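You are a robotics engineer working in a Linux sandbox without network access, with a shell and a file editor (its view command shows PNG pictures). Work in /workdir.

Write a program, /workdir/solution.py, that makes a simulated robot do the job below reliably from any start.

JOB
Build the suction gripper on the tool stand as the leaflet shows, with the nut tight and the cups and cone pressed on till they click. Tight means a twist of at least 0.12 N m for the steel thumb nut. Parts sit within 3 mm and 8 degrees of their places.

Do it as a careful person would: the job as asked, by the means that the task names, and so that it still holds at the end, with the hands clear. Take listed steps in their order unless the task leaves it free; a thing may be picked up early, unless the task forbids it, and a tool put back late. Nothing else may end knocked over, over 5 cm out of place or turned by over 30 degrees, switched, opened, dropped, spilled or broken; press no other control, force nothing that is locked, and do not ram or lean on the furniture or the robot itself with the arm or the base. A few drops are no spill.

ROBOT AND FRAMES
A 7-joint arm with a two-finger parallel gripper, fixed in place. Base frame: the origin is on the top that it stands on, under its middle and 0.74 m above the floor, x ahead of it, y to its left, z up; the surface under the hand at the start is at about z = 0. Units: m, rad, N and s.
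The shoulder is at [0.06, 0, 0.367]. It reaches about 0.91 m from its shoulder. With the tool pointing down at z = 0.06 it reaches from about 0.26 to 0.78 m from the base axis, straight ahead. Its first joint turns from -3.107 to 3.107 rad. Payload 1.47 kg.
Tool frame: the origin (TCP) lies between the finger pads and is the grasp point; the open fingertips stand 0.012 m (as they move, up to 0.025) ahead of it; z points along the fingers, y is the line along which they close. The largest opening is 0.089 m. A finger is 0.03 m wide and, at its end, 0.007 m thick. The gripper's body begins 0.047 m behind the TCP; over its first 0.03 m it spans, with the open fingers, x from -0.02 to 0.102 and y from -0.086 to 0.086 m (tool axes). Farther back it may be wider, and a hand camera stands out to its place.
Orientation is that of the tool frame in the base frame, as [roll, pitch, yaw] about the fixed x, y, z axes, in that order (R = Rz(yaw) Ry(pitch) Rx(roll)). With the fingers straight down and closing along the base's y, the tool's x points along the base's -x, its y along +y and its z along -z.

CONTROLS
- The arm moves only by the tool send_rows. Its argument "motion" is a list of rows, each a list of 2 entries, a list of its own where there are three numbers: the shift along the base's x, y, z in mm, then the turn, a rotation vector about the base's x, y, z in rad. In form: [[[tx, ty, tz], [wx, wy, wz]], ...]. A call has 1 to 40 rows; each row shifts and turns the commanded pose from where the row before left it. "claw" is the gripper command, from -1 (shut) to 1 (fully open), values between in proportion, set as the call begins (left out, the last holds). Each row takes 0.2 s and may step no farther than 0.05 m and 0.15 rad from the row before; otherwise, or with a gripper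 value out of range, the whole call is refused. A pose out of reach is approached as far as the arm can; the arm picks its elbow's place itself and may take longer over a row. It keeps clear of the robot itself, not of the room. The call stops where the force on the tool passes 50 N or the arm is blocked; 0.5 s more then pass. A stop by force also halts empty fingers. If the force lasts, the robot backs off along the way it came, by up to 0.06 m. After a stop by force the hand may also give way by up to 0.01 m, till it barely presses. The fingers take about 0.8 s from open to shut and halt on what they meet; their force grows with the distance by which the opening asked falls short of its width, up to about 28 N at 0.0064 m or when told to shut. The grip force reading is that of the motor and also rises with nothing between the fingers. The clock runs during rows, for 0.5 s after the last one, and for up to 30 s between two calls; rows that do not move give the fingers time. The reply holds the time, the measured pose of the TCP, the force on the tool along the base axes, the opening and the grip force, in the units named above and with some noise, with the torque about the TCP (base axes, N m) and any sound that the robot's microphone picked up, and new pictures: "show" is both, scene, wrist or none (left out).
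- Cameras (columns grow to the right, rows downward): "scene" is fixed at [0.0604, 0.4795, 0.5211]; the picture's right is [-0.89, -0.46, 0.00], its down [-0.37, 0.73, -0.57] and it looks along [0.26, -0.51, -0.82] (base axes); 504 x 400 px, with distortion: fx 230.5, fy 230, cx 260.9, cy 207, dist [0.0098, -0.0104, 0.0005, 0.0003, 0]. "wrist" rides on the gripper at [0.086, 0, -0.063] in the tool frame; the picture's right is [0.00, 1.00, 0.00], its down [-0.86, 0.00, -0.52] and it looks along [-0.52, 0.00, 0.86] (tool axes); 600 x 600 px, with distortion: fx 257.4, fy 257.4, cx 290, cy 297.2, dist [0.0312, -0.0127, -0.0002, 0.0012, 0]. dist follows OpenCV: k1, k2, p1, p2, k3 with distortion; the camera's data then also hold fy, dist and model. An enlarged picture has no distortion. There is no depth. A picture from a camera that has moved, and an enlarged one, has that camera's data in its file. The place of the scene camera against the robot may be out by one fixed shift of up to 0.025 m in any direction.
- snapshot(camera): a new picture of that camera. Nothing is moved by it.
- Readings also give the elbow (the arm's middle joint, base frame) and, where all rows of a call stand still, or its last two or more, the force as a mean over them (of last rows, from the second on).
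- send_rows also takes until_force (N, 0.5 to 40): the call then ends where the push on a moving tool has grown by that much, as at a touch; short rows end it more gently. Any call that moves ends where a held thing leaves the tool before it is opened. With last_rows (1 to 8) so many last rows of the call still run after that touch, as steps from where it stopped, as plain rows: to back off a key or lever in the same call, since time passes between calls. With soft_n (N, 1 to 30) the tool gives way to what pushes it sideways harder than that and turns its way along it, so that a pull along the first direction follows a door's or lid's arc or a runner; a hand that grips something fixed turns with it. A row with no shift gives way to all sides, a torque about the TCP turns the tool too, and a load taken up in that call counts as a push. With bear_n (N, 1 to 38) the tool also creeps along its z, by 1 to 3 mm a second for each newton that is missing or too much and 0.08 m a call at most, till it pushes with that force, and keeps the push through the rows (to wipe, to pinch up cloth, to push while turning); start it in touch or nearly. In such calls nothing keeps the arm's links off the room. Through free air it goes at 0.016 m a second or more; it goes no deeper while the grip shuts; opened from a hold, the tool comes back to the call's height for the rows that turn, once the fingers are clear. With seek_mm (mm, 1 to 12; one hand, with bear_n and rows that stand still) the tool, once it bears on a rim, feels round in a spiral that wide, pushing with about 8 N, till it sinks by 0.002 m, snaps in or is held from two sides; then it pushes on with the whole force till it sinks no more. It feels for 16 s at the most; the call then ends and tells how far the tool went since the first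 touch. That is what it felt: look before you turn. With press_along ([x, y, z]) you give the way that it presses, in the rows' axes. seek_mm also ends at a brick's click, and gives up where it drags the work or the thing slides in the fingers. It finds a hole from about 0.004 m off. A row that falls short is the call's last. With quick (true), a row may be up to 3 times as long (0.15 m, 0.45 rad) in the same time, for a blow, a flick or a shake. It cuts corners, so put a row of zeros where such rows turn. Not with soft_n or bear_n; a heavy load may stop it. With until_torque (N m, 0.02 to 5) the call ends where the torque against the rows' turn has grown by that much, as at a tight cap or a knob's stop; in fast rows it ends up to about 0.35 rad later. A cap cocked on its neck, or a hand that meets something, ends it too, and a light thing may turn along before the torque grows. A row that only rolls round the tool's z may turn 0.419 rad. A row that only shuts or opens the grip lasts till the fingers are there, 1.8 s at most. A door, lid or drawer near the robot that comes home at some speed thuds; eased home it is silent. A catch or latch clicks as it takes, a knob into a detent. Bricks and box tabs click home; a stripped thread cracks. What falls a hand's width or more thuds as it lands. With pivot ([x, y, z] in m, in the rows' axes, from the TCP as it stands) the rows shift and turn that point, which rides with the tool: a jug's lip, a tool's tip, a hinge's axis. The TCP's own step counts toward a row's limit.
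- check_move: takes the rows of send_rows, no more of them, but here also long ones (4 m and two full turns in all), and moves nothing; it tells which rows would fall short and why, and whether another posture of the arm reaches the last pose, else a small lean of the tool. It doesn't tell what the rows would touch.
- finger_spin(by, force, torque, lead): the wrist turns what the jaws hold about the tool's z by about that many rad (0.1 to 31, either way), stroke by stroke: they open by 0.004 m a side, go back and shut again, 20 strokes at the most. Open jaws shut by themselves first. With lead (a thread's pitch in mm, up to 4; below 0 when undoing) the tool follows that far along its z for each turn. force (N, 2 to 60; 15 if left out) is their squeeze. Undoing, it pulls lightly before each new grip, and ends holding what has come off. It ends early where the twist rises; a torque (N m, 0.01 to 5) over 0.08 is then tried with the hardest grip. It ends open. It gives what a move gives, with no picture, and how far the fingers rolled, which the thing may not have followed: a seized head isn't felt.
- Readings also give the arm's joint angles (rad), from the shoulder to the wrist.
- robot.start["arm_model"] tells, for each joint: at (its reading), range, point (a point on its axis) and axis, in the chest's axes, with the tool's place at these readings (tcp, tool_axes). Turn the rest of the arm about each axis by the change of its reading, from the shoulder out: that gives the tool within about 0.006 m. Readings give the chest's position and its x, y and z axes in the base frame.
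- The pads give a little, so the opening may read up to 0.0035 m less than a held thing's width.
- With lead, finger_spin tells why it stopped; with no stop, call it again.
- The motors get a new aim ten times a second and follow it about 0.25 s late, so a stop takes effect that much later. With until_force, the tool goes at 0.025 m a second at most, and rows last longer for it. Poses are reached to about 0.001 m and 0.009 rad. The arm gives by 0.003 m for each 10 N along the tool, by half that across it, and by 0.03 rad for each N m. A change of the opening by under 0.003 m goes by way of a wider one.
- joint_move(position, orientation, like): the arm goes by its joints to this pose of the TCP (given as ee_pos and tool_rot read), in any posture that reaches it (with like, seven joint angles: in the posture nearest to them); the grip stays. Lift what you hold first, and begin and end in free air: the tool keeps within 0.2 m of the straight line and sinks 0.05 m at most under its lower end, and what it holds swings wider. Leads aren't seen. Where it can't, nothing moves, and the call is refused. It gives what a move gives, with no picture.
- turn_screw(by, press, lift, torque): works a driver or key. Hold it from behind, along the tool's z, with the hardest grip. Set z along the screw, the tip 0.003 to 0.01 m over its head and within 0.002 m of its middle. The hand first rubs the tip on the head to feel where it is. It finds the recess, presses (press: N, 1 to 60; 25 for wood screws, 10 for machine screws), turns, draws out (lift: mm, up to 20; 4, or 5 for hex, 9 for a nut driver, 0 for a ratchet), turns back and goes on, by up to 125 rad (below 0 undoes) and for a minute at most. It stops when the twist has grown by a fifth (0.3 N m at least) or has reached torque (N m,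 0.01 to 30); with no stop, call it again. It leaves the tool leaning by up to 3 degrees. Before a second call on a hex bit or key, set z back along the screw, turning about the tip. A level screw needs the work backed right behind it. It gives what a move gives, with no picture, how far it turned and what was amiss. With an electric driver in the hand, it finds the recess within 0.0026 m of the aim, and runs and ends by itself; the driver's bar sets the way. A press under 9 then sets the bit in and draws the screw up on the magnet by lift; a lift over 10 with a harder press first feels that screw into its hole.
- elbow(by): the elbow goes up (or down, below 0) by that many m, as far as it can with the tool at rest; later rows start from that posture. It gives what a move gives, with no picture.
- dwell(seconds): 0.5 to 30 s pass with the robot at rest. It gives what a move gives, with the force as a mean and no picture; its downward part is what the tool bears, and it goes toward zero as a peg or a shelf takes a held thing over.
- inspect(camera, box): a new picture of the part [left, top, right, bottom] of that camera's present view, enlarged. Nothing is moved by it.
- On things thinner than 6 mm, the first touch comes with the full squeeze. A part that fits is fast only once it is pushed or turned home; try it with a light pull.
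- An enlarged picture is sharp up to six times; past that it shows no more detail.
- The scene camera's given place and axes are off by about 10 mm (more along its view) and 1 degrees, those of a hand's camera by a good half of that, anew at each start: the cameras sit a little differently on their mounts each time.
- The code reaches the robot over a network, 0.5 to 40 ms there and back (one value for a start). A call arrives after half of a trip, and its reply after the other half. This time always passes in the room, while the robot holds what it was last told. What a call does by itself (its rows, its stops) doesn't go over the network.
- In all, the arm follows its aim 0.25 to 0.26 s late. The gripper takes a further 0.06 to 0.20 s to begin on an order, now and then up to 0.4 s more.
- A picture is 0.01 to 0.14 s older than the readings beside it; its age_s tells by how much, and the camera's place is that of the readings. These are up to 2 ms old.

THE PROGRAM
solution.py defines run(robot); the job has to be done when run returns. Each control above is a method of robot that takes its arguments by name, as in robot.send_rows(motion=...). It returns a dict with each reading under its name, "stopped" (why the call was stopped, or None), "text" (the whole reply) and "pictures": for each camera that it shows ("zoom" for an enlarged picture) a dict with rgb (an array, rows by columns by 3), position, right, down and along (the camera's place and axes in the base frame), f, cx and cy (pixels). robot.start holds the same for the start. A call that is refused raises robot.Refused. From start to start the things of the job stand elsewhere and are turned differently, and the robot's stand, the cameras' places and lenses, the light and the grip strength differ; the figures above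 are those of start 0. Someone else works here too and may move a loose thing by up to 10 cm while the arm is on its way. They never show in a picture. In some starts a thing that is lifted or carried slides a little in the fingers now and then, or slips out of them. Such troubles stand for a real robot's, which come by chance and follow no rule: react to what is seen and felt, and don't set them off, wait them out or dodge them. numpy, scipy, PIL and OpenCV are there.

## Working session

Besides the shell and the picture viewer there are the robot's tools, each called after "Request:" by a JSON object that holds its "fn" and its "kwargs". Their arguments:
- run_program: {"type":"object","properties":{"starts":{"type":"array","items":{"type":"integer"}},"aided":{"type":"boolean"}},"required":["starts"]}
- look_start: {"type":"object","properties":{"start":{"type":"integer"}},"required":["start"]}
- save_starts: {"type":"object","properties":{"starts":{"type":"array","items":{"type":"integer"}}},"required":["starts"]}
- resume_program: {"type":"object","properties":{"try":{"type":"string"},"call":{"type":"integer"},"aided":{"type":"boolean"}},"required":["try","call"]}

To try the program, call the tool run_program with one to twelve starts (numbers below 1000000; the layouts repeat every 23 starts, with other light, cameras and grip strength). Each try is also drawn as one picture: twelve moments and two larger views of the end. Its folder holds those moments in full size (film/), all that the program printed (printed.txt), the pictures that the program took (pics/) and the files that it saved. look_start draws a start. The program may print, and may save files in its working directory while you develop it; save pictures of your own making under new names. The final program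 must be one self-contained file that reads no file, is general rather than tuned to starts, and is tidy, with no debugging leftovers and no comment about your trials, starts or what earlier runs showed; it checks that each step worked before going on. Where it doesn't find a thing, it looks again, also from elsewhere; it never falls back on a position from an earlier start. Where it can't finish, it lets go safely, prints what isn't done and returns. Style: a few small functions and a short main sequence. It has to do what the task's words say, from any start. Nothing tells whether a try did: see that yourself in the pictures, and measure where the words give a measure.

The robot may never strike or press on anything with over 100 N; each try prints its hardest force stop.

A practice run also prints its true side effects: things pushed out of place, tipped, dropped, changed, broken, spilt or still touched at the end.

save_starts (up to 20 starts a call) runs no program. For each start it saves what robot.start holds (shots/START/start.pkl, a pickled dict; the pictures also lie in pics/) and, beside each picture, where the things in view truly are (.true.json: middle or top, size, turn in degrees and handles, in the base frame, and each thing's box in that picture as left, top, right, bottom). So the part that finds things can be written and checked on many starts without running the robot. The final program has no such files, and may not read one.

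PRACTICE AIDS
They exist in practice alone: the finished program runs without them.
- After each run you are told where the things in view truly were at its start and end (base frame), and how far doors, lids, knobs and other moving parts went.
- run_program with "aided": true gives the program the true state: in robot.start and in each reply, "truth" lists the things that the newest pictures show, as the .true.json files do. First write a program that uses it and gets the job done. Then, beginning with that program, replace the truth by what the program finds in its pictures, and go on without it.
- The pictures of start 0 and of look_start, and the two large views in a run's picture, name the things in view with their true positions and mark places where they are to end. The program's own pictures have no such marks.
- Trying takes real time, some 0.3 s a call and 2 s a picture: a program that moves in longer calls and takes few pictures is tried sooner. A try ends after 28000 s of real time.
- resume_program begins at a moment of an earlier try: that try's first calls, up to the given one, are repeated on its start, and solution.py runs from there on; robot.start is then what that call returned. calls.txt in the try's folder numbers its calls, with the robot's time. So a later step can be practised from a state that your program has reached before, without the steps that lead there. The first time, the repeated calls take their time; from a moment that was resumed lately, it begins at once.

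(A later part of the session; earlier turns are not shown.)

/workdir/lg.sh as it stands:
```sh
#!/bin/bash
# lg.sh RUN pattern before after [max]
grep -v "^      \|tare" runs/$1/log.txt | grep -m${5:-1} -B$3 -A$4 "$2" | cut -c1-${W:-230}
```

```bash
cd /workdir && cat src/3_arm.py src/4_table.py
```

```text
# ---------------------------------------------------------------- the arm

SHOULDER = np.array([0.06, 0, 0.367])
FLANGE = -0.247 * Z
OPEN = 0.0886
STILL = [[0, 0, 0], [0, 0, 0]]


def bearing(point):
    return np.arctan2(point[1], point[0] - SHOULDER[0])


def span(points):
    return norm((points - SHOULDER)[..., :2], axis=-1)


def tool_pose(heading, reach, height, sideways=0.0, outwards=0.0, spin=0.0):
    """A pose in the arm's own terms. Without tilt and spin, the tool points down with its camera on the far side."""
    return (pose([*SHOULDER[:2], height], Z * heading) @ pose(X * reach, [sideways, -outwards, 0])
            @ turned(Z, spin) @ turned(X, np.pi))


def posture(T):
    """The arguments of tool_pose for T."""
    heading = bearing(T[:3, 3])
    local = turned(Z, -heading) @ T
    tilt = swing(-Z, local[:3, 2])
    x = (pose(turn=-tilt) @ local)[:3, 0]
    return np.array([heading, span(T[:3, 3]), T[2, 3], tilt[0], -tilt[1], np.arctan2(x[1], x[0])])


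def forearm(T, behind=0.17):
    """Points along the forearm for this pose of the tool; None if out of reach or the elbow is too far behind."""
    flange = apply(T, FLANGE)
    side = turned(Z, bearing(flange))[:3, 1]
    across = np.cross(side, T[:3, 2])
    wrist = flange + 0.076 * across / norm(across)
    distance = norm(wrist - SHOULDER)
    if not 0.14 < distance < 0.635 or span(flange) < 0.2:
        return None
    way, along = (wrist - SHOULDER) / distance, (distance ** 2 + 0.298 ** 2 - 0.351 ** 2) / (2 * distance)
    elbow = way * along + np.cross(way, side) * np.sqrt(0.298 ** 2 - along ** 2)
    return np.linspace(wrist, SHOULDER + elbow, 8) if elbow @ np.cross(Z, side) < behind else None


def sideways_limit(T):
    """How far the tool may tilt to the side there. A wrist that is nearly straight would flip over."""
    arm = forearm(T)
    if arm is None:
        return np.inf
    bend = swing(arm[0] - arm[-1], T[:3, 2]) @ turned(Z, bearing(arm[0]))[:3, 1] - 0.22
    return 0.08 + 3 * max(bend, 0) ** 2


def fingertip(width):
    """How far the fingertips stand ahead of the TCP."""
    return np.sqrt(0.055 ** 2 - ((width - 0.018) / 2) ** 2) - 0.0298


@lru_cache(maxsize=64)
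def hand_boxes(width):
    """The fingers, then the gripper's body and camera, as ranges along the tool's axes."""
    a, tip = width / 2 / MM, fingertip(width) / MM
    finger = [((-x, x), (a, a + y), (tip - far, tip - near))
              for x, y, near, far in ((15.5, 7, 0, 39), (8, 13, 8, 50), (13, 17, 39, 58), (9, 32, 50, 68), (12, 53, 62, 90))]
    body = [((-29, 29), (-54, 54), (-77, -45)), ((-57, 42), (-55, 55), (-150, -77)), ((-50, 50), (-50, 50), (-310, -150)),
            ((70, 114), (-19, 19), (-102, -57)), ((42, 90), (-15, 15), (-130, -82))]
    return np.array(finger + [(x, (-y[1], -y[0]), z) for x, y, z in finger] + body) * MM


def hand_solids(T, width):
    return apply(T, hand_boxes(width)[:, [0, 1, 2], list(itertools.product((0, 1), repeat=3))])


def hand_in_view(T, width):
    return [*hand_solids(T, width)[:10], apply(T, block((0, 150, -3), (30, 150, -60)))]


def lowest(T, width):
    return hand_solids(T, width)[..., 2].min()


class Clutter:
    """Things to keep clear of."""

    def __init__(self, things):
        self.points = np.vstack([thing.skin for thing in things])
        self.tree = cKDTree(self.points[span(self.points) > 0.07])

    def distance(self, points, most=0.03):
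        """How far the points are from anything but the arm's own column."""
        return self.tree.query(points, distance_upper_bound=most)[0].clip(0, most)

    def gap(self, T, width, held=None):
        """The room left around hand, forearm and held part; below 0 where the pose is impossible."""
        boxes = hand_boxes(width)
        for stride in (23, 1):
            points = apply(inv(T), self.points[::stride])
            points = points[(abs(points - [0.03, 0, -0.14]) < [0.115, 0.125, 0.195]).all(1)][:, None]
            gap = norm(np.maximum(boxes[..., 0] - points, points - boxes[..., 1]).clip(0), axis=2).min(initial=0.03)
            if gap == 0:
                return 0.0
        arm = forearm(T)
        if arm is None or arm[0, 2] < 0.075:
            return -1.0
        return min(gap, self.distance(arm, 0.1).min() - 0.065, self.distance(apply(T, held.skin)).min() if held else 1)


class Arm:
    """The robot's calls, with the pose last asked for (aim), the part in the fingers (held) and where one fell (lost)."""

    def __init__(self, robot):
        self.robot, self.reply, self.held, self.lost = robot, robot.start, None, None
        self.aim, self.zero, self.clicks, self.held_width = self.T, np.zeros(3), 0, 0.0

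    @property
    def T(self):
        return pose(self.reply["ee_pos"], Rotation.from_euler("xyz", self.reply["tool_rot"]).as_rotvec())

    @property
    def width(self):
        return float(np.clip(self.reply["grip_width"], 0, OPEN))

    @property
    def force(self):
        return np.array(self.reply.get("mean force", self.reply["wrist_force"])) - self.zero

    def ask(self, control, **arguments):
        try:
            return getattr(self.robot, control)(**arguments)
        except self.robot.Refused as refusal:
            raise Trouble(f"{control} was refused: {refusal}") from refusal

    def call(self, control, **arguments):
        self.reply = self.ask(control, **arguments)
        self.aim = self.T
        sounds = " ".join(line for line in self.reply["text"].splitlines() if line.startswith("heard"))
        self.clicks += "snap" in sounds or "click" in sounds
        if sounds or self.reply["stopped"]: note("   !", control, self.reply["clock"], self.reply["ee_pos"], self.force, sounds, self.reply["stopped"])  #D
        if self.held and (self.width < 0.4 * self.held_width or "left the tool" in str(self.reply["stopped"])):
            self.held, self.lost = None, self.T[:3, 3]
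            raise Trouble("the part slipped out of the fingers")
        return self.reply["stopped"]

    def rows(self, path, step, turn):
        rows = []
        for A, B in zip([self.aim, *path], path):
            shift, rotation = B[:3, 3] - A[:3, 3], turn_between(A, B)
            n = int(max(norm(shift) / step, norm(rotation) / turn)) + 1
            rows += [[(shift / MM / n).tolist(), (rotation / n).tolist()]] * n
        return rows

    def can_follow(self, path):
        try:
            sparse = path[::-(len(path) // 36 + 1)][::-1]
            text = self.ask("check_move", motion=self.rows(sparse, 1, 3))["text"]
        except Trouble:
            return False
        if "would fall short" in text: note("   unreachable", posture(path[-1]), text[:300].replace("\n", " | "))  #D
        return "would fall short" not in text

    def move(self, *path, step=0.045, rest=1, **options):
        rows = self.rows(path, step, 0.14) + [STILL] * rest
        for first in range(0, len(rows), 40):
            stop = self.call("send_rows", motion=rows[first:first + 40], **options)
            if stop:
                raise Trouble(f"the arm was stopped: {stop}")
        if norm((self.T - path[-1])[:3, 3]) > 0.015 or norm(turn_between(self.T, path[-1])) > 0.1:
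            raise Trouble("the arm fell short of its aim")
        self.aim = path[-1]

    def settle(self, T, within=0.5 * MM):
        """Goes to a nearby pose and corrects what the joints leave over."""
        self.move(T, step=0.01)
        for _ in range(5):
            shift, rotation = (T - self.T)[:3, 3], turn_between(self.T, T)
            if norm(shift * [1, 1, 0.6]) < within and norm(rotation) < 0.009:
                break
            self.aim = placed(pose(turn=-0.6 * rotation) @ T, T[:3, 3] - 0.7 * shift)
            self.move(T)

    def tare(self):
        self.move(self.aim, rest=6)
        self.zero = self.zero + self.force
        note("    tare", self.zero)  #D

    def set_fingers(self, width):
        self.move(self.aim, rest=4, claw=float(np.clip(2 * width / OPEN - 1, -1, 1)))

    def let_go(self):
        self.held = None
        self.set_fingers(self.width + 0.009)

    def route(self, goal, width, clutter, floor):
        """A way round the shoulder to the goal, rising over what is in between, or None. Parts go straight and low."""
        if clutter.gap(goal, width, self.held) < 0.003:
            return None
        start, end = posture(self.aim), posture(goal)
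        roll = self.reply["joint angles"][6]
        start[5] = wrap(start[5] + roll) - roll
        stations = np.linspace(start, end, int(max(abs(end - start) / [0.06, 0.035, 0.035, 0.1, 0.1, 0.12])) + 2)
        if self.held:
            line = np.linspace(self.aim[:3, 3], goal[:3, 3], len(stations))
            stations[:, 0], stations[:, 1] = bearing(line.T), np.maximum(span(line), stations[:, 1].clip(0, 0.28))
            stations[1:-1, 2] = min(start[2], end[2])
        for station in stations[1:-1]:
            station[3] = np.sign(station[3]) * min(abs(station[3]), sideways_limit(tool_pose(*station)))
        for station in stations:
            while not self.is_free(tool_pose(*station), width, clutter, floor):
                station[2] += 0.015
                if station[2] > 0.65:
                    return None
        heights = np.max([np.pad(stations[:, 2], 2, "edge")[k:k + len(stations)] for k in range(5)], axis=0)
        stations[:, 2] = np.minimum(np.maximum.accumulate(heights), np.maximum.accumulate(heights[::-1])[::-1])
        descent = [raised(goal, h) for h in np.arange(0, stations[-1, 2] - end[2] + MM, 0.03)]
        if min(clutter.gap(T, width, self.held) for T in descent) < 0.003:
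            return None
        return [tool_pose(*station) for station in stations] + [goal]

    def is_free(self, T, width, clutter, floor):
        bottom = min(lowest(T, width), apply(T, self.held.skin)[:, 2].min() if self.held else 1)
        return bottom > floor and clutter.gap(T, width, self.held) > 0.02

    @property
    def sway(self):
        """How far the elbow has wandered from over the line to the hand."""
        side = turned(Z, bearing(apply(self.aim, FLANGE)))[:3, 1]
        return abs((self.reply["elbow"] - SHOULDER) @ side)

    @property
    def is_twisted(self):
        return abs(self.reply["joint angles"][2]) > 1.7 or abs(self.reply["joint angles"][4]) > 2 or self.sway > 0.22

    def travel(self, path, **options):
        """Follows a path and keeps the elbow up, checking it more often where it stands behind the shoulder."""
        leg_length = 5 if any(forearm(T, 0.09) is None for T in path) else 24
        for leg in np.array_split(path, len(path) // leg_length + 1):
            self.move(*leg, step=0.022 if self.held else 0.045, **options)
            if self.sway > 0.07 and self.aim[2, 2] < -0.8:
                self.call("elbow", by=0.2)
                note("   elbow", self.sway, self.reply["joint angles"])  #D

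    def unfold(self, heading):
        """Takes the arm high over the table, with its elbow up and room to roll the hand both ways."""
        with suppress(Trouble):
            self.move(raised(self.aim, max(0.0, 0.45 - self.aim[2, 3])))
        stops = np.array([self.reply["joint angles"]] * 2 + [[heading, 0, 0, 1.1, 0, 1.8, 0]])
        stops[1, 0] = np.clip(stops[0, 0] + heading - bearing(self.T[:3, 3]), -3, 3)
        for start, end in zip(stops, stops[1:]):
            for angles in np.linspace(start, end, int(abs(end - start).max() / 0.8 + 1.9))[1:]:
                T = self.pose_at(angles)
                self.call("joint_move", position=T[:3, 3].tolist(), like=angles.tolist(),
                          orientation=Rotation.from_matrix(T[:3, :3]).as_euler("xyz").tolist())
                note("   joint", angles, self.reply["joint angles"])  #D

    def pose_at(self, angles):
        model, T = self.robot.start["arm_model"], pose(SHOULDER * Z)
        for angle, at, point, axis in zip(angles, model["at"], np.array(model["point"]), np.array(model["axis"])):
            T = T @ pose(point, axis * (angle - at)) @ pose(-point)
        return T @ pose(model["tcp"], Rotation.from_matrix(np.transpose(model["tool_axes"])).as_rotvec())


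# ---------------------------------------------------------------- what is where

FIXTURES = {"stand": (0.055, 0.055), "board": (0.107, 0.048), "rest": (0.086, 0.025)}  # half sizes of their tops
COUNTS = {"cross": 1, "adapter": 1, "manifold": 1, "bridge": 4, "cup": 4, "sleeve": 4, "cone": 1, "nut": 1}


class Table:
    """Looks with the hand camera and keeps the places of the mat, the fixtures and the loose parts."""

    def __init__(self, arm):
        self.arm, self.wanted = arm, dict(COUNTS)
        self.fixed, self.parts = {"robot": Thing("robot", np.eye(4))}, []
        picture = arm.reply["pictures"]["wrist"]
        axes = Rotation.from_matrix(np.c_[picture["right"], picture["down"], picture["along"]])
        self.gains, self.mat, self.heading = white_balance(picture["rgb"]), None, bearing(arm.T[:3, 3])
        self.lens = View(picture, self.gains, np.eye(4), inv(arm.T) @ pose(picture["position"], axes.as_rotvec()))

    def clutter(self, *ignored, extra=()):
        return Clutter([t for t in [*self.fixed.values(), *self.parts, *extra] if t not in ignored])

    def inset(self, places):
        """How far inside the mat's edge the places are."""
        return -(places[..., :2] @ self.mat[:, :2].T + self.mat[:, 2]).max(-1)

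    def ground(self, places):
        """The places that are on the mat, raised to the top of a fixture where there is one."""
        places = places[self.inset(places) > -0.02]
        for kind in FIXTURES.keys() & self.fixed.keys():
            places[(abs(apply(inv(self.fixed[kind].T), places)[:, :2]) < FIXTURES[kind]).all(1), 2] = 0.01
        return places

    def go(self, goal, width=None, then=()):
        """Travels to the goal if it, and the poses to follow, can be reached."""
        arm = self.arm
        if arm.is_twisted and not arm.held:
            note("   UNFOLD", arm.sway, arm.reply["joint angles"])  #D
            arm.unfold(self.heading)
        floor = 0.085 if self.wanted["cross"] else 0.045
        path = arm.route(goal, arm.width if width is None else width, self.clutter(), floor)
        if path is None or not arm.can_follow([*path, *then]):
            return False
        arm.travel(path, **({} if width is None else {"claw": min(1.0, 2 * width / OPEN - 1)}))
        return True

    def picture(self, target, radius):
        """An enlarged view of the surroundings of a point."""
        point = apply(inv(self.arm.T), target)
        size = self.lens.clear.shape[0]
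        half = int(np.clip(radius * self.lens.scale(point), size / 12, size / 2))
        u, v = (int(c) for c in self.lens.pixels(point).clip(half, size - half))
        reply = self.arm.ask("inspect", camera="wrist", box=[u - half, v - half, u + half, v + half])
        view = View(reply["pictures"]["zoom"], self.gains, self.arm.T, self.lens.mount)
        view.hand = hand_in_view(self.arm.T, self.arm.width)
        keep(view, reply, self)  #D
        return self.masked(view, "robot", "leaflet", "build")

    def masked(self, view, *kinds, extra=()):
        view.hide(view.hand + [s for kind in kinds if kind in self.fixed for s in self.fixed[kind].solids] + list(extra))
        return view

    def look(self, target, radius, distance, spin=0.0, slant=0.5, lean=0.0):
        """A view of the target from the wished-for side, or from the nearest that the arm can take."""
        changes = itertools.product((0, 0.05, 0.12), (0, 0.35, -0.35, 0.7, -0.7), (0, 0.25, -0.25, 0.5, -0.5, 0.75),
                                    (0, 0.5, -0.5, np.sign(spin) * 2.2 - spin))
        poses, eye = [], self.lens.T[:3, 3]
        for farther, sideways, outwards, turn in sorted(changes, key=lambda c: np.abs(c) @ [8, 2, 1, 1]):
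            T = tool_pose(bearing(target), 0, 0, sideways, lean + outwards, spin + turn)
            ray = np.array([-np.sin(slant), 0, np.cos(slant)]) * (distance + farther)
            T = placed(T, target - T[:3, :3] @ (eye + ray))
            if forearm(T) is not None and abs(sideways) < sideways_limit(T):
                poses.append(T)
        screens = ["robot", "leaflet zone"] + ["build"] * bool(target[2] < 0.05)
        for kinds, T in itertools.product((screens, screens[:2]), poses):
            if self.in_sight(apply(T, eye), target, kinds) and self.go(T, OPEN):
                return self.picture(target, radius)
        raise Trouble("no place to look from")

    def in_sight(self, eye, target, kinds):
        line, screens = np.linspace(eye, target, 40), [self.fixed[kind] for kind in kinds if kind in self.fixed]
        margin = np.minimum(0.4 * norm(line - target, axis=1) - 0.012, 0.012)
        return not any(t.shape.holds(apply(inv(t.T), line), -margin).any() for t in screens)

    def overview(self):
        """Finds the mat and the leaflet from high above."""
        cells, seen, views = grid(SHOULDER, 1.15, 0.01), 0, []
        self.arm.unfold(self.heading)
        for turn in (0, 0, -0.35, 0.35):
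            self.arm.move(tool_pose(self.heading + turn, 0.36, 0.6, outwards=0.25))
            views.append(self.picture(self.arm.T[:3, 3] * [1, 1, 0], 2))
            seen = np.maximum(seen, views[-1].at(largest_patch(views[-1].colours["mat"] * views[-1].clear), cells))
            corners = cv2.boxPoints(cv2.minAreaRect(np.float32(cells[seen > 0, :2])))
            self.mat, self.heading = ConvexHull(corners).equations, bearing(corners.mean(0))
            note("overview", corners.ravel().round(2))  #D
        self.find_leaflet(views, np.r_[corners.mean(0), 0])

    def find_leaflet(self, views, centre):
        """The leaflet faces the mat, and the mat's edge behind it runs along a wall."""
        found = (find([view], "leaflet", centre, 0.7, lambda places: places[self.inset(places) > 0.07]) for view in views)
        found = (refine(views, leaflet, (20, 20, 2, 0, 0, 10), reach=0.015) for leaflet in itertools.chain(*found))
        found = distinct(leaflet for leaflet in found if self.inset(apply(leaflet.T, -0.25 * X)) > 0)
        note("leaflets", [(t, merit(t).round(2)) for t in found[:3]])  #D
        if not found or found[0].score < 0.45:
            raise Trouble("the leaflet was not found")
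        x, y, offset = max(self.mat, key=lambda edge: edge[:2] @ found[0].T[:2, 0])
        self.fixed.update({"leaflet": found[0], "leaflet zone": Thing("leaflet zone", found[0].T),
                           "wall": Thing("wall", turned(Z, np.arctan2(y, x)) @ pose(X * (0.02 - offset)))})

    def sweep(self, spin):
        """Views that cover the mat."""
        cells = self.ground(grid(SHOULDER, 0.95, 0.03))
        cells, views = cells[Clutter([self.fixed["robot"], self.fixed["leaflet zone"]]).distance(cells, 0.1) > 0.065], []
        behind = (apply(inv(self.fixed["leaflet"].T), cells)[:, 0] > 0.1) & (span(cells) > 0.4)
        cells = cells[~behind & (abs(bearing(cells.T)) < 2.5)]
        while len(cells):
            near = cells[norm(cells - cells[bearing(cells.T).argmin()], axis=1) < 0.16]
            target = max(near, key=lambda cell: (norm(cells - cell, axis=1) < 0.16).sum())
            cells = cells[norm(cells - target, axis=1) > 0.16]
            with suppress(Trouble):
                views.append((target, self.look(target, 0.2, 0.46, spin, 0.25, -0.2 * (span(target) < 0.35))))
                cells = cells[views[-1][1].at(cv2.erode(views[-1][1].clear, np.ones((81, 81))), cells) < 0.5]
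        return views

    def search(self, views, kinds, propped=False):
        def unclaimed(places):
            for part in self.parts:
                places = places[(norm((places - part.middle)[:, :2], axis=1) > part.shape.radius) | (part.kind not in kinds)]
            return self.ground(places)
        found = (find([view], kind, target, 0.3, unclaimed if propped else self.ground, propped)
                 for target, view in views for kind in kinds)
        return [thing for thing in itertools.chain(*found) if thing.score > 0.42]

    def calibrate(self, stand):
        """Measures the stand's place and, with it, the camera's mount."""
        self.fixed["stand"] = stand
        views = [self.look(stand.middle, 0.09, distance, spin, slant) for distance, spin, slant in
                 ((0.4, -1.7, 0.1), (0.22, -1.7, 0.5), (0.2, 0, 0.5), (0.22, 1.7, 0.5), (0.4, 1.7, 0.1))]
        finger_view = self.picture(self.arm.T[:3, 3], 0.075)
        finger_view.hide([])
        mount = calibrate(views, stand, finger_view)
        note("calibrated", stand, (mount - self.lens.mount)[:3, 3] / MM, turn_between(self.lens.mount, mount) / MM, [agreement([v], stand)[0].round(2) for v in views])  #D
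        if min(agreement([view], stand)[0] for view in views) < 0.4:
            del self.fixed["stand"]
            raise Trouble("the tool stand was not found")
        self.lens.mount = mount

    def survey(self, spin=0.0):
        """Finds everything on the mat anew."""
        views = self.sweep(spin)
        if "stand" not in self.fixed:
            stands = best_first(self.search(views, ["stand"]))
            if not stands:
                raise Trouble("the tool stand was not found")
            self.calibrate(Thing("stand", raised(stands[0].T, -stands[0].T[2, 3])))
        for _, view in views:
            view.mount = self.lens.mount
            self.masked(view, "robot", "leaflet", "build", extra=self.fixed["stand"].solids[1:3])
        for kind in ("board", "rest"):
            self.fixed.pop(kind, None)
            self.fixed.update({kind: thing for thing in distinct(self.search(views, [kind]))[:1]})
        self.parts = distinct(self.search(views, self.kinds()))
        note("survey", len(views), list(self.fixed.values())[3:], "\n   ", {k: " ".join("%.2f%s" % (p.score, "/%d" % np.degrees(p.lean) * int(p.lean > .1)) for p in best_first(self.loose(k))) for k in COUNTS})  #D
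        for part in best_first(self.parts)[::-1]:
            rivals, count = best_first(self.loose(part.kind)), self.wanted[part.kind]
            if part in rivals and len(rivals) > count:
                self.parts.remove(part)
                if part.score > 0.75 * rivals[count - 1].score:
                    self.study(part.middle)
        self.add(self.search(views, self.missing(), propped=True), 0.55)

    def look_around(self, place):
        """Adds the parts that have newly turned up round a place, looking from more sides while one is missing."""
        views = []
        for spin in (0, 1.5, -1.5):
            if not views or self.missing():
                views.append((place, self.look(place * [1, 1, 0], 0.2, 0.4, spin, 0.25 + abs(spin) / 4)))
                self.add(self.search(views[-1:], self.kinds()), 0.6)
        self.add(self.search(views, self.missing(), propped=True) + self.search(views, self.missing()), 0.45)

    def add(self, found, least):
        """Takes in new finds: clear ones always, fainter ones down to that score if such a part is missing."""
        for part in distinct(found):
            rivals = [other.kind for other in self.parts if overlap(part, other)]
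            is_missed = part.kind in self.missing() and part.kind not in rivals
            if part.score > (least if is_missed else 1 if rivals else 0.7):
                self.parts.append(part)
                note("  turned up", part)  #D

    def missing(self):
        return [kind for kind, count in self.wanted.items() if len(self.loose(kind)) < count]

    def kinds(self):
        return [kind for kind, count in self.wanted.items() if count]

    def loose(self, kind):
        return [part for part in self.parts if part.kind == kind]

    def study(self, target, radius=0.045):
        """Looks closely from two sides and renews what is known of the parts within that distance."""
        def near(part):
            return norm((part.middle - target)[:2]) < radius
        size = radius + max([0.025] + [0.7 * part.shape.radius for part in self.parts if near(part)])
        found, others = [], [part for part in self.parts if not near(part)]
        with suppress(Trouble):
            views = [self.look(target, size, max(0.22, 2.5 * size), spin) for spin in self.sides()]
            found = [thing for kind in self.kinds() for thing in find(views, kind, target, radius + 0.012, self.ground)]
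            found += [refine(views, refine(views, part, FREE, reach=5 * MM), FREE) for part in self.parts if near(part)]
            unsure = {part.kind for part in self.parts if near(part)} - {t.kind for t in found if t.score > 0.62}
            found += [thing for kind in unsure for thing in find(views, kind, target, radius, self.ground, propped=True)]
            found = [settled(views, thing) for thing in found if thing.score > 0.45]
            note("  study", target, best_first(found)[:7])  #D
        found = distinct(thing for thing in found if thing.score > 0.45)
        found = [a for a in found if not any(overlap(a, b) and b.shape.radius > 1.5 * a.shape.radius for b in others)]
        self.parts = found + [a for a in others if not any(overlap(a, b) for b in found)]
        note("     ->", found)  #D
        return found

    def sides(self):
        return (0.9, -0.9) if posture(self.arm.aim)[5] > 0 else (-0.9, 0.9)

    def refresh(self, part):
        """The part as a close look shows it now, or None if it has gone from its place."""
        found = [other for other in self.study(part.middle) if other.kind == part.kind]
        if not found:
            self.look_around(part.middle)
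        return min(found, key=lambda other: norm(other.middle - part.middle), default=None)

    def locate(self, kind, near):
        """A loose part of that kind, freshly seen."""
        for spin in (None, None, None, 0.8, None, -0.8, None):
            if spin is not None and not self.loose(kind):
                self.survey(spin)
            part = min(self.loose(kind), key=lambda part: part.lean + norm(part.middle - near), default=None)
            part = part and self.refresh(part)
            if part:
                return part
        raise Trouble(f"no {kind} was found")
```

```bash
cd /workdir && cat src/5_handle.py src/6_job.py
```

```text
# ---------------------------------------------------------------- picking up and putting down

ALL_ROUND = range(0, 360, 10)


@dataclass
class Grip:
    """A spot to hold a part by (mm), how far the fingertips pass it, and the directions (degrees) of closing."""
    width: float
    height: float
    depth: float
    turns: range = ALL_ROUND
    off_axis: float = 0


# The first grip of each kind is the one to fit it with.
GRIPS = {
    "adapter": [Grip(50, 15, 9)],
    "cross": [Grip(62, 7, 4.5, range(45, 360, 90)), *[Grip(8, 30, 10, range(0, 360, 90), post) for post in (79, -79)]],
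    "manifold": [Grip(56, 9, 6, [a for a in ALL_ROUND if 20 <= a % 90 <= 70]), Grip(56, 9, 4), Grip(56, 4, 4)],
    "nut": [Grip(24, 10, 5), Grip(24, 6, 2.5)],
    "bridge": [Grip(12, 21, 6, (90, 270)), Grip(12, 16, 4, (90, 270)), Grip(42, 20, 4, (0, 180)), Grip(42, 16, 4, (0, 180))],
    "sleeve": [Grip(16, 20, 8)],
    "cup": [Grip(27, 23, 11), Grip(26, 17, 4)],
    "cone": [Grip(16, 11.5, 7.5)],
}


@dataclass
class Grasp:
    """A pose of the tool at a part, the way to leave it by, and how the part is to lean when put down."""
    cost: float
    T: np.ndarray
    width: float
    rough: bool = False
    way: np.ndarray = None
    ending: np.ndarray = None

    @property
    def opening(self):
        return self.width + 0.011

    def away(self, distance):
        return pose(self.way * distance) @ self.T


def cheapest_first(grasps):
    return sorted(grasps, key=lambda grasp: grasp.cost)


def awkwardness(T):
    *_, sideways, outwards, spin = posture(T)
    if abs(spin) > 2.95 or forearm(T) is None:
        return np.inf
    strain = max(0, abs(spin) + abs(sideways) - 2.4) + max(0, abs(sideways) - sideways_limit(T))
    return 2 * np.hypot(sideways, outwards) + abs(sideways) + 0.15 * abs(spin) + 12 * strain


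def pinches(part, grips):
    """For each way of closing the fingers on a part: the spot, the line of closing, the width and the depth."""
    for grip in grips:
        for turn in np.radians(grip.turns):
            T = part.T @ turned(Z, turn)
            yield apply(T, (Y * grip.off_axis + Z * grip.height) * MM), T[:3, 0], grip.width * MM, grip.depth


def rough_pinches(part):
    """The same across the middle or an end of the part in any direction, leaving it to turn between the pads."""
    skin = part.skin - part.middle
    for turn in np.radians(range(0, 360, 15)):
        y, x, _ = turned(Z, turn)[:3, :3].T
        for along in (0, (skin @ x).min() + 0.008, (skin @ x).max() - 0.008):
            across = skin[abs(skin @ x - along) < 0.008] @ y
            yield part.middle + x * along + y * (across.min() + across.max()) / 2, y, round(np.ptp(across), 3), 0


def grasps(part, for_fitting, rough=False):
    """Ways to take hold of a part, the easiest first. Only the cross is also fitted with a slanting hand."""
    found, grips = [], GRIPS[part.kind]
    pitches, asides = (0, 15, 22, 30, 40, 50, 60, -15, -30), (0, 4, -4, 8, -8, 11, -11, 13, -13)
    if for_fitting and part.kind != "cross":
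        grips, pitches, asides = grips[:1], pitches[:1], asides[:5]
    if rough:
        asides = (0, 11, -11)
    for spot, y, width, depth in rough_pinches(part) if rough else pinches(part, grips):
        if abs(y[2]) > 0.45 or width > 0.07:
            continue
        upright, z = pose(spot), (y * y[2] - Z) / norm(y * y[2] - Z)
        upright[:3, :3] = np.c_[np.cross(y, z), y, z]
        for pitch in pitches:
            T = upright @ turned(Y, np.radians(pitch)) @ pose(-Z * fingertip(width))
            cost = awkwardness(T) + 8 * abs(y[2]) + 30 * norm((spot - part.middle)[:2]) + 8 * rough
            for aside, past in itertools.product(asides, {depth, 2.5}):
                if cost < np.inf:
                    found.append(Grasp(cost + 0.06 * abs(aside) - 0.1 * past,
                                       T @ pose([aside * MM, 0, past * MM]), width, rough))
    return cheapest_first(found)


def free_way(grasp, part, clutter, room):
    """A direction in which the open hand can come to this grasp, and leave with the part; or None."""
    if lowest(grasp.T, grasp.width) < 0.0018 or clutter.gap(grasp.T, grasp.opening) < room:
        return None
    if Clutter([part]).gap(grasp.T, grasp.opening) < MM:
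        return None
    held = Thing(part.kind, inv(grasp.T) @ part.T)
    for way in (Z, -grasp.T[:3, 2]):
        if all(clutter.gap(pose(way * d) @ grasp.T, grasp.opening, held) >= room for d in (0.015, 0.03, 0.045, 0.06)):
            return way
    return None


def righted(part, grasp, lean):
    """The part's pose after turning it about the line between the pads till it leans only that much."""
    y = grasp.T[:3, 1]
    sense = np.cross(part.T[:3, 2], Z) @ y if part.lean < 2.6 else 0.2 - grasp.T[2, 0]
    T = pose(turn=y * np.sign(sense) * (part.lean - lean)) @ part.T
    return T if lean else pose(turn=swing(T[:3, 2], Z)) @ T


def fall(held, T, width):
    """From how high the held part, leaning as at T, must be let go to keep the hand off the table."""
    return max(0.0004, 0.002 - lowest(held.shape.resting(T) @ inv(held.T), width))


def relocations(part):
    """Grasps from which a part can be put down again, with how it then leans; the gentlest to upright first."""
    leans = (0, np.pi / 2, 1.9) if part.kind == "bridge" else (0, 0.15, 0.3, np.pi / 2, 1.9)
    leans = [lean for lean in leans if lean <= part.lean] + [part.lean] * bool(part.lean > 0.3)
    found, facing = [], (turned(Z, -bearing(part.middle)) @ part.T)[0, 2] < -0.9
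    trials = [*itertools.product(grasps(part, False), leans), *itertools.product(grasps(part, False, True), [part.lean])]
    for grasp, lean in trials:
        T, held = righted(part, grasp, lean), Thing(part.kind, inv(grasp.T) @ part.T)
        tilt, height = norm(swing(-Z, (T @ inv(held.T))[:3, 2])), fall(held, T, grasp.width)
        if tilt < 1.1 and height < 0.008:
            left_to_do = np.interp(lean, (0, 0.3, np.pi / 2, np.pi), (0, 2, 10 if facing else 6, 20))
            found.append(replace(grasp, cost=grasp.cost + 2 * tilt + 500 * height + left_to_do, ending=T))
    return cheapest_first(found)


class Hands:
    """Picks loose parts up, and sets them down elsewhere where they cannot be used as they lie."""

    def __init__(self, arm, table):
        self.arm, self.table, self.failed = arm, table, []

    def options(self, part, candidates, extra=()):
        """Those of the grasps that leave room for the hand, the roomy ones first."""
        clutter = self.table.clutter(part, extra=extra)
        trials = itertools.product(candidates, (0.004, 0.001))
        for grasp, room in sorted(trials, key=lambda trial: trial[0].cost - 1000 * trial[1]):
            if grasp.way is None:
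                grasp.way = free_way(grasp, part, clutter, room)
                if grasp.way is not None:
                    yield grasp

    def pick(self, part, options):
        """Takes the part by the first grasp that the arm can reach. Returns that grasp, or None."""
        for grasp in options:
            if not any(norm((T - grasp.T)[:3, 3]) < 0.02 and norm(turn_between(T, grasp.T)) < 0.15 for T in self.failed):
                self.failed.append(grasp.T)
                if self.table.go(grasp.away(0.06), grasp.opening, [grasp.T]):
                    self.grip(part, grasp)
                    self.failed.clear()
                    self.arm.move(grasp.away(0.06), step=0.015)
                    return grasp
        return None

    def grip(self, part, grasp):
        arm, table = self.arm, self.table
        view = table.picture(part.middle, 1.2 * part.shape.radius)
        view.hand = view.hand[:10]
        table.masked(view, "robot", *["build"] * bool(part.middle[2] < 0.05))
        in_view = ramp(view.shows(part.skin).mean(), 0.3, 0.9)
        seen = refine([view], part, (2, 2, 0, 0, 0, 2)) if in_view else part
        note("  grip", part, seen, posture(grasp.T), grasp.way, apply(inv(grasp.T), part.middle), truth(part.kind, part.middle))  #D
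        if seen.score < 0.55 * part.score * in_view or norm(seen.middle - part.middle) > 0.004:
            raise Trouble(f"the {part.kind} is no longer where it was")
        grasp.T, part.T = seen.T @ inv(part.T) @ grasp.T, seen.T
        arm.settle(grasp.away(0.022), MM)
        arm.move(grasp.away(0.001), step=0.005, until_force=6)
        arm.settle(grasp.T, 0.7 * MM)
        arm.set_fingers(0)
        if arm.width < 0.004 if grasp.rough else abs(arm.width - grasp.width) > 0.004:
            arm.set_fingers(max(grasp.opening, arm.width + 0.009))
            arm.move(grasp.away(0.06), step=0.015)
            raise Trouble(f"the fingers missed the {part.kind}")
        centred = pose(-Y * (inv(arm.T) @ grasp.T)[1, 3])
        held = Thing(part.kind, centred @ inv(arm.T) @ part.T, part.score)
        arm.held, arm.held_width = held, arm.width
        table.parts.remove(part)

    def free_spots(self, part):
        """Other places for a part in easy reach, those first that also leave room for a slanting hand."""
        table, clutter = self.table, self.table.clutter(part)
        spots = grid(SHOULDER, 0.76, 0.015)
        spots = spots[(table.inset(spots) > 0.035) & (span(spots) > 0.21)]
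        from_stand, from_part = (norm(spots - t.middle * [1, 1, 0], axis=1) for t in (table.fixed["stand"], part))
        room = clutter.distance(spots + 0.01 * Z, 0.09)
        slant = 0.5 * Z - 0.87 * (spots - SHOULDER) * [1, 1, 0] / span(spots)[:, None]
        hand_room = np.min([clutter.distance(spots + d * slant, 0.09) for d in (0.1, 0.15, 0.2, 0.3)], axis=0)
        cost = 0.05 * from_part + 0.1 * from_stand + 0.2 * abs(span(spots) - 0.52) - room - hand_room
        cost += 2 * np.maximum([0.045 - room, 0.07 - table.inset(spots), 0.16 - from_stand, abs(span(spots) - 0.47) - 0.2,
                                0.08 * (abs(bearing(spots.T)) - 1.8)], 0).sum(0)
        spots = spots[[k for k in np.argsort(cost) if room[k] > 0.032 and from_stand[k] > 0.135 and from_part[k] > 0.04]]
        while len(spots):
            yield spots[0]
            spots = spots[norm(spots - spots[0], axis=1) > 0.07]

    def landings(self, held, T, spots, width):
        """Poses of the tool that set the held part down on one of the spots, leaning as at T.

        A lying part is turned with its top towards the robot, from where it can be stood up next.
        """
        T, clutter = raised(held.shape.resting(T), fall(held, T, width)), self.table.clutter()
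        x = (T @ inv(held.T))[:3, 0]
        poses = [turned(Z, spin - np.arctan2(x[1], x[0])) @ T for spin in np.linspace(-2, 2, 13)]
        for spot in spots:
            tools = [pose(spot, Z * bearing(spot)) @ T @ inv(held.T) for T in poses]
            for grasp in cheapest_first(Grasp(T[0, 2] + 0.3 * awkwardness(tool), tool, width) for T, tool in zip(poses, tools)):
                part = Thing(held.kind, grasp.T @ held.T)
                if grasp.cost < np.inf and clutter.distance(part.skin).min() > 0.015:
                    grasp.way = free_way(grasp, part, clutter, 0.005)
                    if grasp.way is not None:
                        yield grasp

    def put_down(self, T, spots):
        """Sets the held part down, leaning as at T, on the first spot that proves free. Returns it there.

        An early touch means that the spot is taken or, if it repeats, that the part has sunk in the fingers.
        """
        arm, table, held, sunk = self.arm, self.table, self.arm.held, 0.0
        for spot in spots:
            landings = self.landings(held, T, [spot], arm.width)
            landing = next((way for way in landings if table.go(way.away(0.05), then=[way.T])), None)
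            if landing:
                note("  put down", Thing(held.kind, landing.T @ held.T), posture(landing.T), fall(held, T, arm.width))  #D
                early = self.lower(landing)
                if early < sunk + 0.008 or not arm.held:
                    arm.let_go()
                    table.parts.append(Thing(held.kind, landing.T @ held.T))
                arm.move(landing.away(0.06), step=0.015)
                if not arm.held:
                    return table.parts[-1]
                sunk = early
        raise Trouble(f"there is no room to put the {held.kind} down")

    def lower(self, landing):
        """Brings the held part down till it touches. Returns how far above the landing that was."""
        with suppress(Trouble):
            self.arm.move(landing.away(0.012), step=0.005, until_force=4)
            self.arm.settle(landing.away(0.009), MM)
            self.arm.move(landing.T, step=0.002, until_force=4)
            self.arm.settle(landing.T, 0.6 * MM)
        return self.arm.T[2, 3] - landing.T[2, 3]

    def relocate(self, part):
        """Moves a part to a free place, more upright if that can be done. Returns it there, or None."""
        def can_land(grasp):
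            return any(self.landings(Thing(part.kind, inv(grasp.T) @ part.T), grasp.ending, spots, grasp.width))
        spots = list(itertools.islice(self.free_spots(part), 10))
        grasp = self.pick(part, filter(can_land, self.options(part, relocations(part))))
        return grasp and self.put_down(grasp.ending, spots)

    def fetch(self, kind):
        """Ends with an upright part of that kind held ready for fitting."""
        near = self.table.fixed["stand"].middle
        for _ in range(8):
            part = self.table.locate(kind, near)
            if part.lean < 0.25 and self.pick(part, self.options(part, grasps(part, True))):
                return
            near = self.make_way(part).middle
        raise Trouble(f"the {kind} could not be brought upright")

    def retake(self, part):
        """Lifts a part that sits badly off the build."""
        clutter = self.table.clutter()
        self.table.parts.append(part)
        options = (replace(grasp, way=Z) for grasp in grasps(part, True))
        if not self.pick(part, (grasp for grasp in options if clutter.gap(grasp.T, grasp.opening) > MM)):
            raise Trouble(f"the {part.kind} sits badly and cannot be gripped")

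    def make_way(self, part):
        """Relocates the part or, failing that, a neighbour that may be in the way."""
        for other in sorted(self.table.parts, key=lambda p: norm(p.middle - part.middle))[:4]:
            if norm(other.middle - part.middle) < 0.15:
                for fresh in [part] if other is part else self.table.study(other.middle, 0.015):
                    moved = self.relocate(fresh)
                    if moved:
                        return moved if other is part else part
        self.failed.clear()
        raise Trouble(f"the {part.kind} cannot be reached")


# ---------------------------------------------------------------- the assembly

@dataclass(eq=False)
class Step:
    """A part's way onto the stand: the heights (mm) at which it meets its seat, is let go and ends."""
    kind: str
    entry: float
    release: float
    height: float
    push: float
    radius: float = 0
    side: int = 0

    @property
    def T(self):
        return turned(Z, self.side * np.pi / 2) @ pose([self.radius * MM, 0, self.height * MM])

    def at(self, seated, height):
        return raised(seated, (height - self.height) * MM)


# The build only rests on the stand's peg, so the ends of the cross bear very little push (N).
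SIDES = 0, 2, 1, 3
STEPS = [Step("adapter", 45, 34, 34, 6), Step("cross", 78, 56, 56, 6), Step("manifold", 78, 66, 66, 6),
         Step("nut", 105, 87, 79, 4),
         *[Step("bridge", 79, 68, 68, 4, 36, side) for side in SIDES],
         *[Step("sleeve", 106, 74, 66, 1.2, 79, side) for side in SIDES],
         *[Step("cup", 106, 99, 94, 1.2, 79, side) for side in SIDES],
         Step("cone", 105, 94.5, 94.5, 7)]
THREAD_PITCH, NUT_TORQUE = 1.25, 0.2
PLAY = 2, 2, 0.3, 0, 0, 2


def assembled(steps):
    return Shape(*[(colour, apply(step.T, points)) for step in steps for colour, points in SHAPES[step.kind].pieces])


def twin(T, like, folds):
    """Of the poses that are the same as T by symmetry, the one turned most like the other."""
    R = inv(T) @ like
    yaw = np.arctan2(R[1, 0] - R[0, 1], R[0, 0] + R[1, 1])
    return T @ turned(Z, yaw - (wrap(yaw, 2 * np.pi / folds) if folds else 0))


class Fitter:
    """Puts the parts on the stand, one by one."""

    def __init__(self, arm, table):
        self.arm, self.table, self.hands = arm, table, Hands(arm, table)
        self.begun, self.fastened, self.done, self.spun = set(), set(), [], False

    @property
    def base(self):
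        return self.table.fixed.get("build", self.table.fixed["stand"])

    def base_in(self, views):
        """The build's pose as the views show it: it has some play on the peg."""
        seen, *others = (Thing(self.base.kind, self.base.T @ turned(Z, turn)) for turn in (0, -0.05, 0.05, -0.1, 0.1))
        seen = refine(views, seen, PLAY)
        if seen.score < 0.5:
            best = best_first(refine(views, other, PLAY) for other in others)[0]
            seen = best if best.score > 1.4 * seen.score else seen
        note("    base", self.base, off(seen, self.base, np.eye(3)))  #D
        return (seen if seen.score > 0.3 else self.base).T

    def clear_stand(self):
        """Moves away the parts that the growing build would keep the hand from."""
        last_steps = {step.kind: k for k, step in enumerate(STEPS) if k > 1}
        SHAPES.update({f"before {kind}": assembled(STEPS[:k]) for kind, k in last_steps.items()})

        def distance(part):
            return norm((part.middle - self.base.middle)[:2])

        def covered(part):
            build = [Thing(f"before {part.kind}", self.base.T @ turned(Z, turn)) for turn in (-0.04, 0.04)]
            return part.kind in last_steps and distance(part) < 0.25 and (
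                distance(part) < 0.085 or part.lean > 0.25 or not any(self.hands.options(part, grasps(part, True), build)))
        for _ in range(12):
            parts = list(filter(covered, self.table.parts))
            if not parts:
                return
            note("CLEAR", parts)  #D
            part = self.table.refresh(max(parts, key=distance))
            if part:
                self.hands.make_way(part)

    def hover(self, step):
        """Carries the held part to over its seat, clear of the posts."""
        arm, seat = self.arm, self.base.T @ step.T
        likes = [tool_pose(bearing(seat[:3, 3]), 0, 0, spin=spin) @ arm.held.T for spin in (0, 0.8, -0.8, 1.6, -1.6)]
        for T in sorted((twin(seat, like, arm.held.shape.folds) @ inv(arm.held.T) for like in likes), key=awkwardness):
            if self.table.go(step.at(T, 120 if self.done else 65), then=[T]):
                return
        raise Trouble(f"the {step.kind}'s seat cannot be reached")

    def line_up(self, step):
        """The tool's pose that seats the held part, from one view of both the part and the build."""
        arm = self.arm
        view = self.table.picture((2 * apply(arm.T, arm.held.middle) + self.base.middle) / 3, 0.075)
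        view.hide(view.hand[:10:5] if step.kind == "cup" else [])
        part = find_in_fingers(view, Thing(step.kind, arm.T @ arm.held.T))
        arm.held = held = Thing(step.kind, inv(arm.T) @ part.T)
        base = self.base_in([self.table.masked(view, extra=part.solids)])
        return twin(base @ step.T, part.T, held.shape.folds) @ inv(held.T)

    def feel_down(self, step, seated):
        """Lowers the part in small steps, giving way sideways, till it bears. Tells whether it went on."""
        arm, stalls, clicks = self.arm, 0, self.arm.clicks
        arm.tare()
        for _ in range(45):
            height = step.height + (arm.T[2, 3] - seated[2, 3]) / MM
            bears = arm.force[2] > step.push
            stalls += bears
            note("      %.1f" % height, ((arm.T - seated)[:2, 3] / MM).round(1), arm.force.round(1))  #D
            if arm.clicks > clicks:
                self.fastened.add(step)
                return True
            if height < step.release + (1.5 if bears else -1) or stalls > 5:
                break
            sideways = arm.force * [1, 1, 0]
            shift = sideways / max(norm(sideways), 0.5 * step.push) * 0.4 * (norm(sideways) > 0.6)
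            shift[2] = 0.4 if bears else -1.2 if height > step.entry - 4 or arm.force[2] > step.push / 2 else -3
            shift[2] = max(shift[2], min(-1, step.release - height))
            arm.move(pose(shift * MM) @ arm.aim, rest=3)
        return height < step.release + 3

    def insert(self, step):
        """Slides the held part on and lets go of it."""
        arm = self.arm
        self.begun.add(step)
        self.hover(step)
        seated = self.line_up(step)
        arm.move(placed(seated, np.r_[seated[:2, 3], arm.aim[2, 3]]))
        arm.move(step.at(seated, step.entry + 7), step=0.005, until_force=5)
        for aside in (0, 0, 1.5, -1.5):
            seated = self.line_up(step) @ pose(X * aside * MM)
            arm.settle(step.at(seated, step.entry + 2))
            if self.feel_down(step, seated):
                arm.let_go()
                return
            arm.move(placed(arm.aim, np.r_[arm.aim[:2, 3], step.at(seated, step.entry + 7)[2, 3]]), step=0.003)
        raise Trouble(f"the {step.kind} does not go on")

    def reach_over(self, step, height, width):
        """Brings the upright tool onto a seat's axis, with its fingertips at that height (mm)."""
        arm, point = self.arm, step.at(self.base.T @ step.T, height)[:3, 3] + Z * fingertip(width)
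        if norm((arm.aim[:3, 3] - point)[:2]) > 0.012 or arm.aim[2, 2] > -0.98:
            if not self.table.go(placed(tool_pose(bearing(point), 0, 0), point + 0.04 * Z), width):
                raise Trouble(f"the {step.kind} cannot be reached")
        arm.move(raised(arm.aim, max(0, point[2] - arm.aim[2, 3])), step=0.01)
        arm.settle(placed(pose(turn=swing(arm.aim[:3, 2], -Z)) @ arm.aim, point))

    def tighten(self, step, height):
        """Spins the nut down its thread, from that height (mm), till the twist rises. A retry loosens it first."""
        self.reach_over(step, height + 5, 0.033)
        if self.spun:
            self.arm.call("finger_spin", by=-2, force=60, lead=-THREAD_PITCH)
        self.spun = True
        for _ in range(6):
            stop = self.arm.call("finger_spin", by=31, lead=THREAD_PITCH, torque=NUT_TORQUE)
            note("    spin", self.arm.T[:3, 3], stop)  #D
            if stop:
                break
        if "torque asked for" not in (stop or ""):
            raise Trouble("the nut did not get tight")

    def press(self, step, height):
        """Pushes a part down from that height (mm) with the shut fingertips, till it clicks."""
        arm, clicks, size = self.arm, self.arm.clicks, SHAPES[step.kind].corners[:, 2].max() / MM
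        self.reach_over(step, height + size + 10, 0)
        arm.set_fingers(0)
        for most in (step.push + 2.5, step.push + 4):
            self.reach_over(step, height + size + 2, 0)
            arm.tare()
            for _ in range(int(height - step.height) + 14):
                if arm.clicks == clicks and arm.force[2] < most:
                    arm.move(raised(arm.aim, -MM), rest=2)
                    note("      press %.1f" % ((arm.T[2, 3] - fingertip(0)) / MM - size), arm.force.round(1))  #D
            arm.move(raised(arm.aim, 0.01), step=0.002)
            if arm.clicks > clicks:
                return
        raise Trouble(f"the {step.kind} did not click")

    def view_build(self):
        """Two views of the build, which also renew its pose."""
        table, base = self.table, self.base
        views = [table.masked(table.look(apply(base.T, Z * 0.08), 0.105, 0.26, spin)) for spin in table.sides()]
        T = self.base_in(views)
        base.T = raised(T, -T[2, 3])
        return views

    def sight(self, step, views):
        """The step's part if it is seen on or over its seat, else None."""
        seat = self.base.T @ step.T
        found = [refine(views, Thing(step.kind, step.at(seat, height)), (3, 3, 3, 3, 3, 5))
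                 for height in np.arange(step.height, step.entry + 2, 3.5)]
        note("  sight", step.kind, [off(part, Thing(step.kind, seat), np.eye(3)) for part in found[:1] + best_first(found)[:1]], off(None, Thing(step.kind, seat), np.eye(3)))  #D
        return next((part for part in best_first(found) if part.score > 0.35), None)

    def is_seated(self, step, part):
        due = Thing(step.kind, self.base.T @ step.T)
        return part is not None and norm(part.middle - due.middle) < 0.003 and part.lean < 0.1

    def install(self, step):
        """Does what is left of a step, and checks it."""
        note("STEP", step)  #D
        arm, table = self.arm, self.table
        fasten = {"nut": self.tighten, "cup": self.press, "cone": self.press}.get(step.kind)
        part = self.sight(step, self.view_build()) if step in self.begun else None
        if not self.is_seated(step, part):
            self.fastened.discard(step)
            if not part or not fasten or part.lean > 0.1:
                self.hands.retake(part) if part else self.hands.fetch(step.kind)
                self.insert(step)
                part = None
        if fasten and step not in self.fastened:
            fasten(step, part.T[2, 3] / MM if part else step.release)
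            self.fastened.add(step)
        arm.move(raised(arm.aim, 0.05), step=0.012)
        if not self.is_seated(step, self.sight(step, self.view_build())):
            raise Trouble(f"the {step.kind} is not in its place")
        self.done.append(step)
        table.wanted[step.kind] -= 1
        SHAPES["build"], table.fixed["build"] = assembled(self.done), Thing("build", self.base.T)

    def back_off(self):
        """Gets the hand clear and empty, and looks for a part that has fallen."""
        arm = self.arm
        with suppress(Trouble):
            if arm.lost is not None:
                arm.let_go()
            arm.move(pose(-0.05 * arm.aim[:3, 2]) @ arm.aim, step=0.012)
        for _ in range(3):
            with suppress(Trouble):
                if arm.held:
                    part = Thing(arm.held.kind, arm.T @ arm.held.T)
                    self.hands.put_down(part.T, self.hands.free_spots(part))
        if arm.held:
            self.abandon()
        if arm.lost is not None:
            place, arm.lost = arm.lost, None
            with suppress(Trouble):
                self.table.look_around(place)

    def abandon(self):
        """Lowers a part that no place was found for till it touches, and leaves it there."""
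        arm = self.arm
        with suppress(Trouble):
            arm.move(raised(arm.aim, -lowest(arm.aim, arm.width)), step=0.003, until_force=3)
        with suppress(Trouble):
            arm.lost = arm.T[:3, 3]
            arm.let_go()
            arm.move(raised(arm.aim, 0.08), step=0.012)

    def persist(self, action, *arguments):
        """Tries an action again after setbacks. Tells whether it worked."""
        for _ in range(6):
            try:
                action(*arguments)
                return True
            except Trouble as trouble:
                print("Setback:", trouble)
                note("SETBACK", trouble)  #D
            self.back_off()
        return False


def run(robot):
    arm = Arm(robot)
    table = Table(arm)
    fitter = Fitter(arm, table)
    if fitter.persist(table.overview) and fitter.persist(table.survey):
        fitter.persist(fitter.clear_stand)
        for step in STEPS:
            if not fitter.persist(fitter.install, step):
                break
    left = [step.kind for step in STEPS if step not in fitter.done]
    print("Not fitted: " + ", ".join(left) if left else "The suction gripper is built.")
    note("DONE", len(fitter.done))  #D
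```

```bash
cd /workdir && W=220 ./lg.sh 027_start83 "SETBACK no place to look" 3 50 1
```

```text
   [pic 88 t=656 real=699 q=[-1.6, 0.8, -0.1, 1.0, 0.0, 1.6, 1.2]]
  turned up nut(-34.1 -460.5 15.2 y77.9 l86.0 s0.65)
     -> []
SETBACK no place to look from
STEP Step(kind='nut', entry=105, release=87, height=79, push=4, radius=0, side=0)
survey 0 [wall(-250.0 0.0 500.0 y180.0 l0.0 s0.00), stand(245.0 -412.7 22.5 y0.0 l0.0 s0.00), build(244.8 -412.6 70.0 y-1.1 l0.0 s0.00)] 
    {'cross': '', 'adapter': '', 'manifold': '', 'bridge': '', 'cup': '', 'sleeve': '', 'cone': '', 'nut': ''}
survey 0 [wall(-250.0 0.0 500.0 y180.0 l0.0 s0.00), stand(245.0 -412.7 22.5 y0.0 l0.0 s0.00), build(244.8 -412.6 70.0 y-1.1 l0.0 s0.00)] 
    {'cross': '', 'adapter': '', 'manifold': '', 'bridge': '', 'cup': '', 'sleeve': '', 'cone': '', 'nut': ''}
SETBACK no nut was found
STEP Step(kind='nut', entry=105, release=87, height=79, push=4, radius=0, side=0)
survey 0 [wall(-250.0 0.0 500.0 y180.0 l0.0 s0.00), stand(245.0 -412.7 22.5 y0.0 l0.0 s0.00), build(244.8 -412.6 70.0 y-1.1 l0.0 s0.00)] 
    {'cross': '', 'adapter': '', 'manifold': '', 'bridge': '', 'cup': '', 'sleeve': '', 'cone': '', 'nut': ''}
survey 0 [wall(-250.0 0.0 500.0 y180.0 l0.0 s0.00), stand(245.0 -412.7 22.5 y0.0 l0.0 s0.00), build(244.8 -412.6 70.0 y-1.1 l0.0 s0.00)] 
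    {'cross': '', 'adapter': '', 'manifold': '', 'bridge': '', 'cup': '', 'sleeve': '', 'cone': '', 'nut': ''}
SETBACK no nut was found
STEP Step(kind='nut', entry=105, release=87, height=79, push=4, radius=0, side=0)
survey 0 [wall(-250.0 0.0 500.0 y180.0 l0.0 s0.00), stand(245.0 -412.7 22.5 y0.0 l0.0 s0.00), build(244.8 -412.6 70.0 y-1.1 l0.0 s0.00)] 
    {'cross': '', 'adapter': '', 'manifold': '', 'bridge': '', 'cup': '', 'sleeve': '', 'cone': '', 'nut': ''}
survey 0 [wall(-250.0 0.0 500.0 y180.0 l0.0 s0.00), stand(245.0 -412.7 22.5 y0.0 l0.0 s0.00), build(244.8 -412.6 70.0 y-1.1 l0.0 s0.00)] 
    {'cross': '', 'adapter': '', 'manifold': '', 'bridge': '', 'cup': '', 'sleeve': '', 'cone': '', 'nut': ''}
SETBACK no nut was found
STEP Step(kind='nut', entry=105, release=87, height=79, push=4, radius=0, side=0)
survey 0 [wall(-250.0 0.0 500.0 y180.0 l0.0 s0.00), stand(245.0 -412.7 22.5 y0.0 l0.0 s0.00), build(244.8 -412.6 70.0 y-1.1 l0.0 s0.00)] 
    {'cross': '', 'adapter': '', 'manifold': '', 'bridge': '', 'cup': '', 'sleeve': '', 'cone': '', 'nut': ''}
survey 0 [wall(-250.0 0.0 500.0 y180.0 l0.0 s0.00), stand(245.0 -412.7 22.5 y0.0 l0.0 s0.00), build(244.8 -412.6 70.0 y-1.1 l0.0 s0.00)] 
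    {'cross': '', 'adapter': '', 'manifold': '', 'bridge': '', 'cup': '', 'sleeve': '', 'cone': '', 'nut': ''}
SETBACK no nut was found
DONE 3
END real 1666
```

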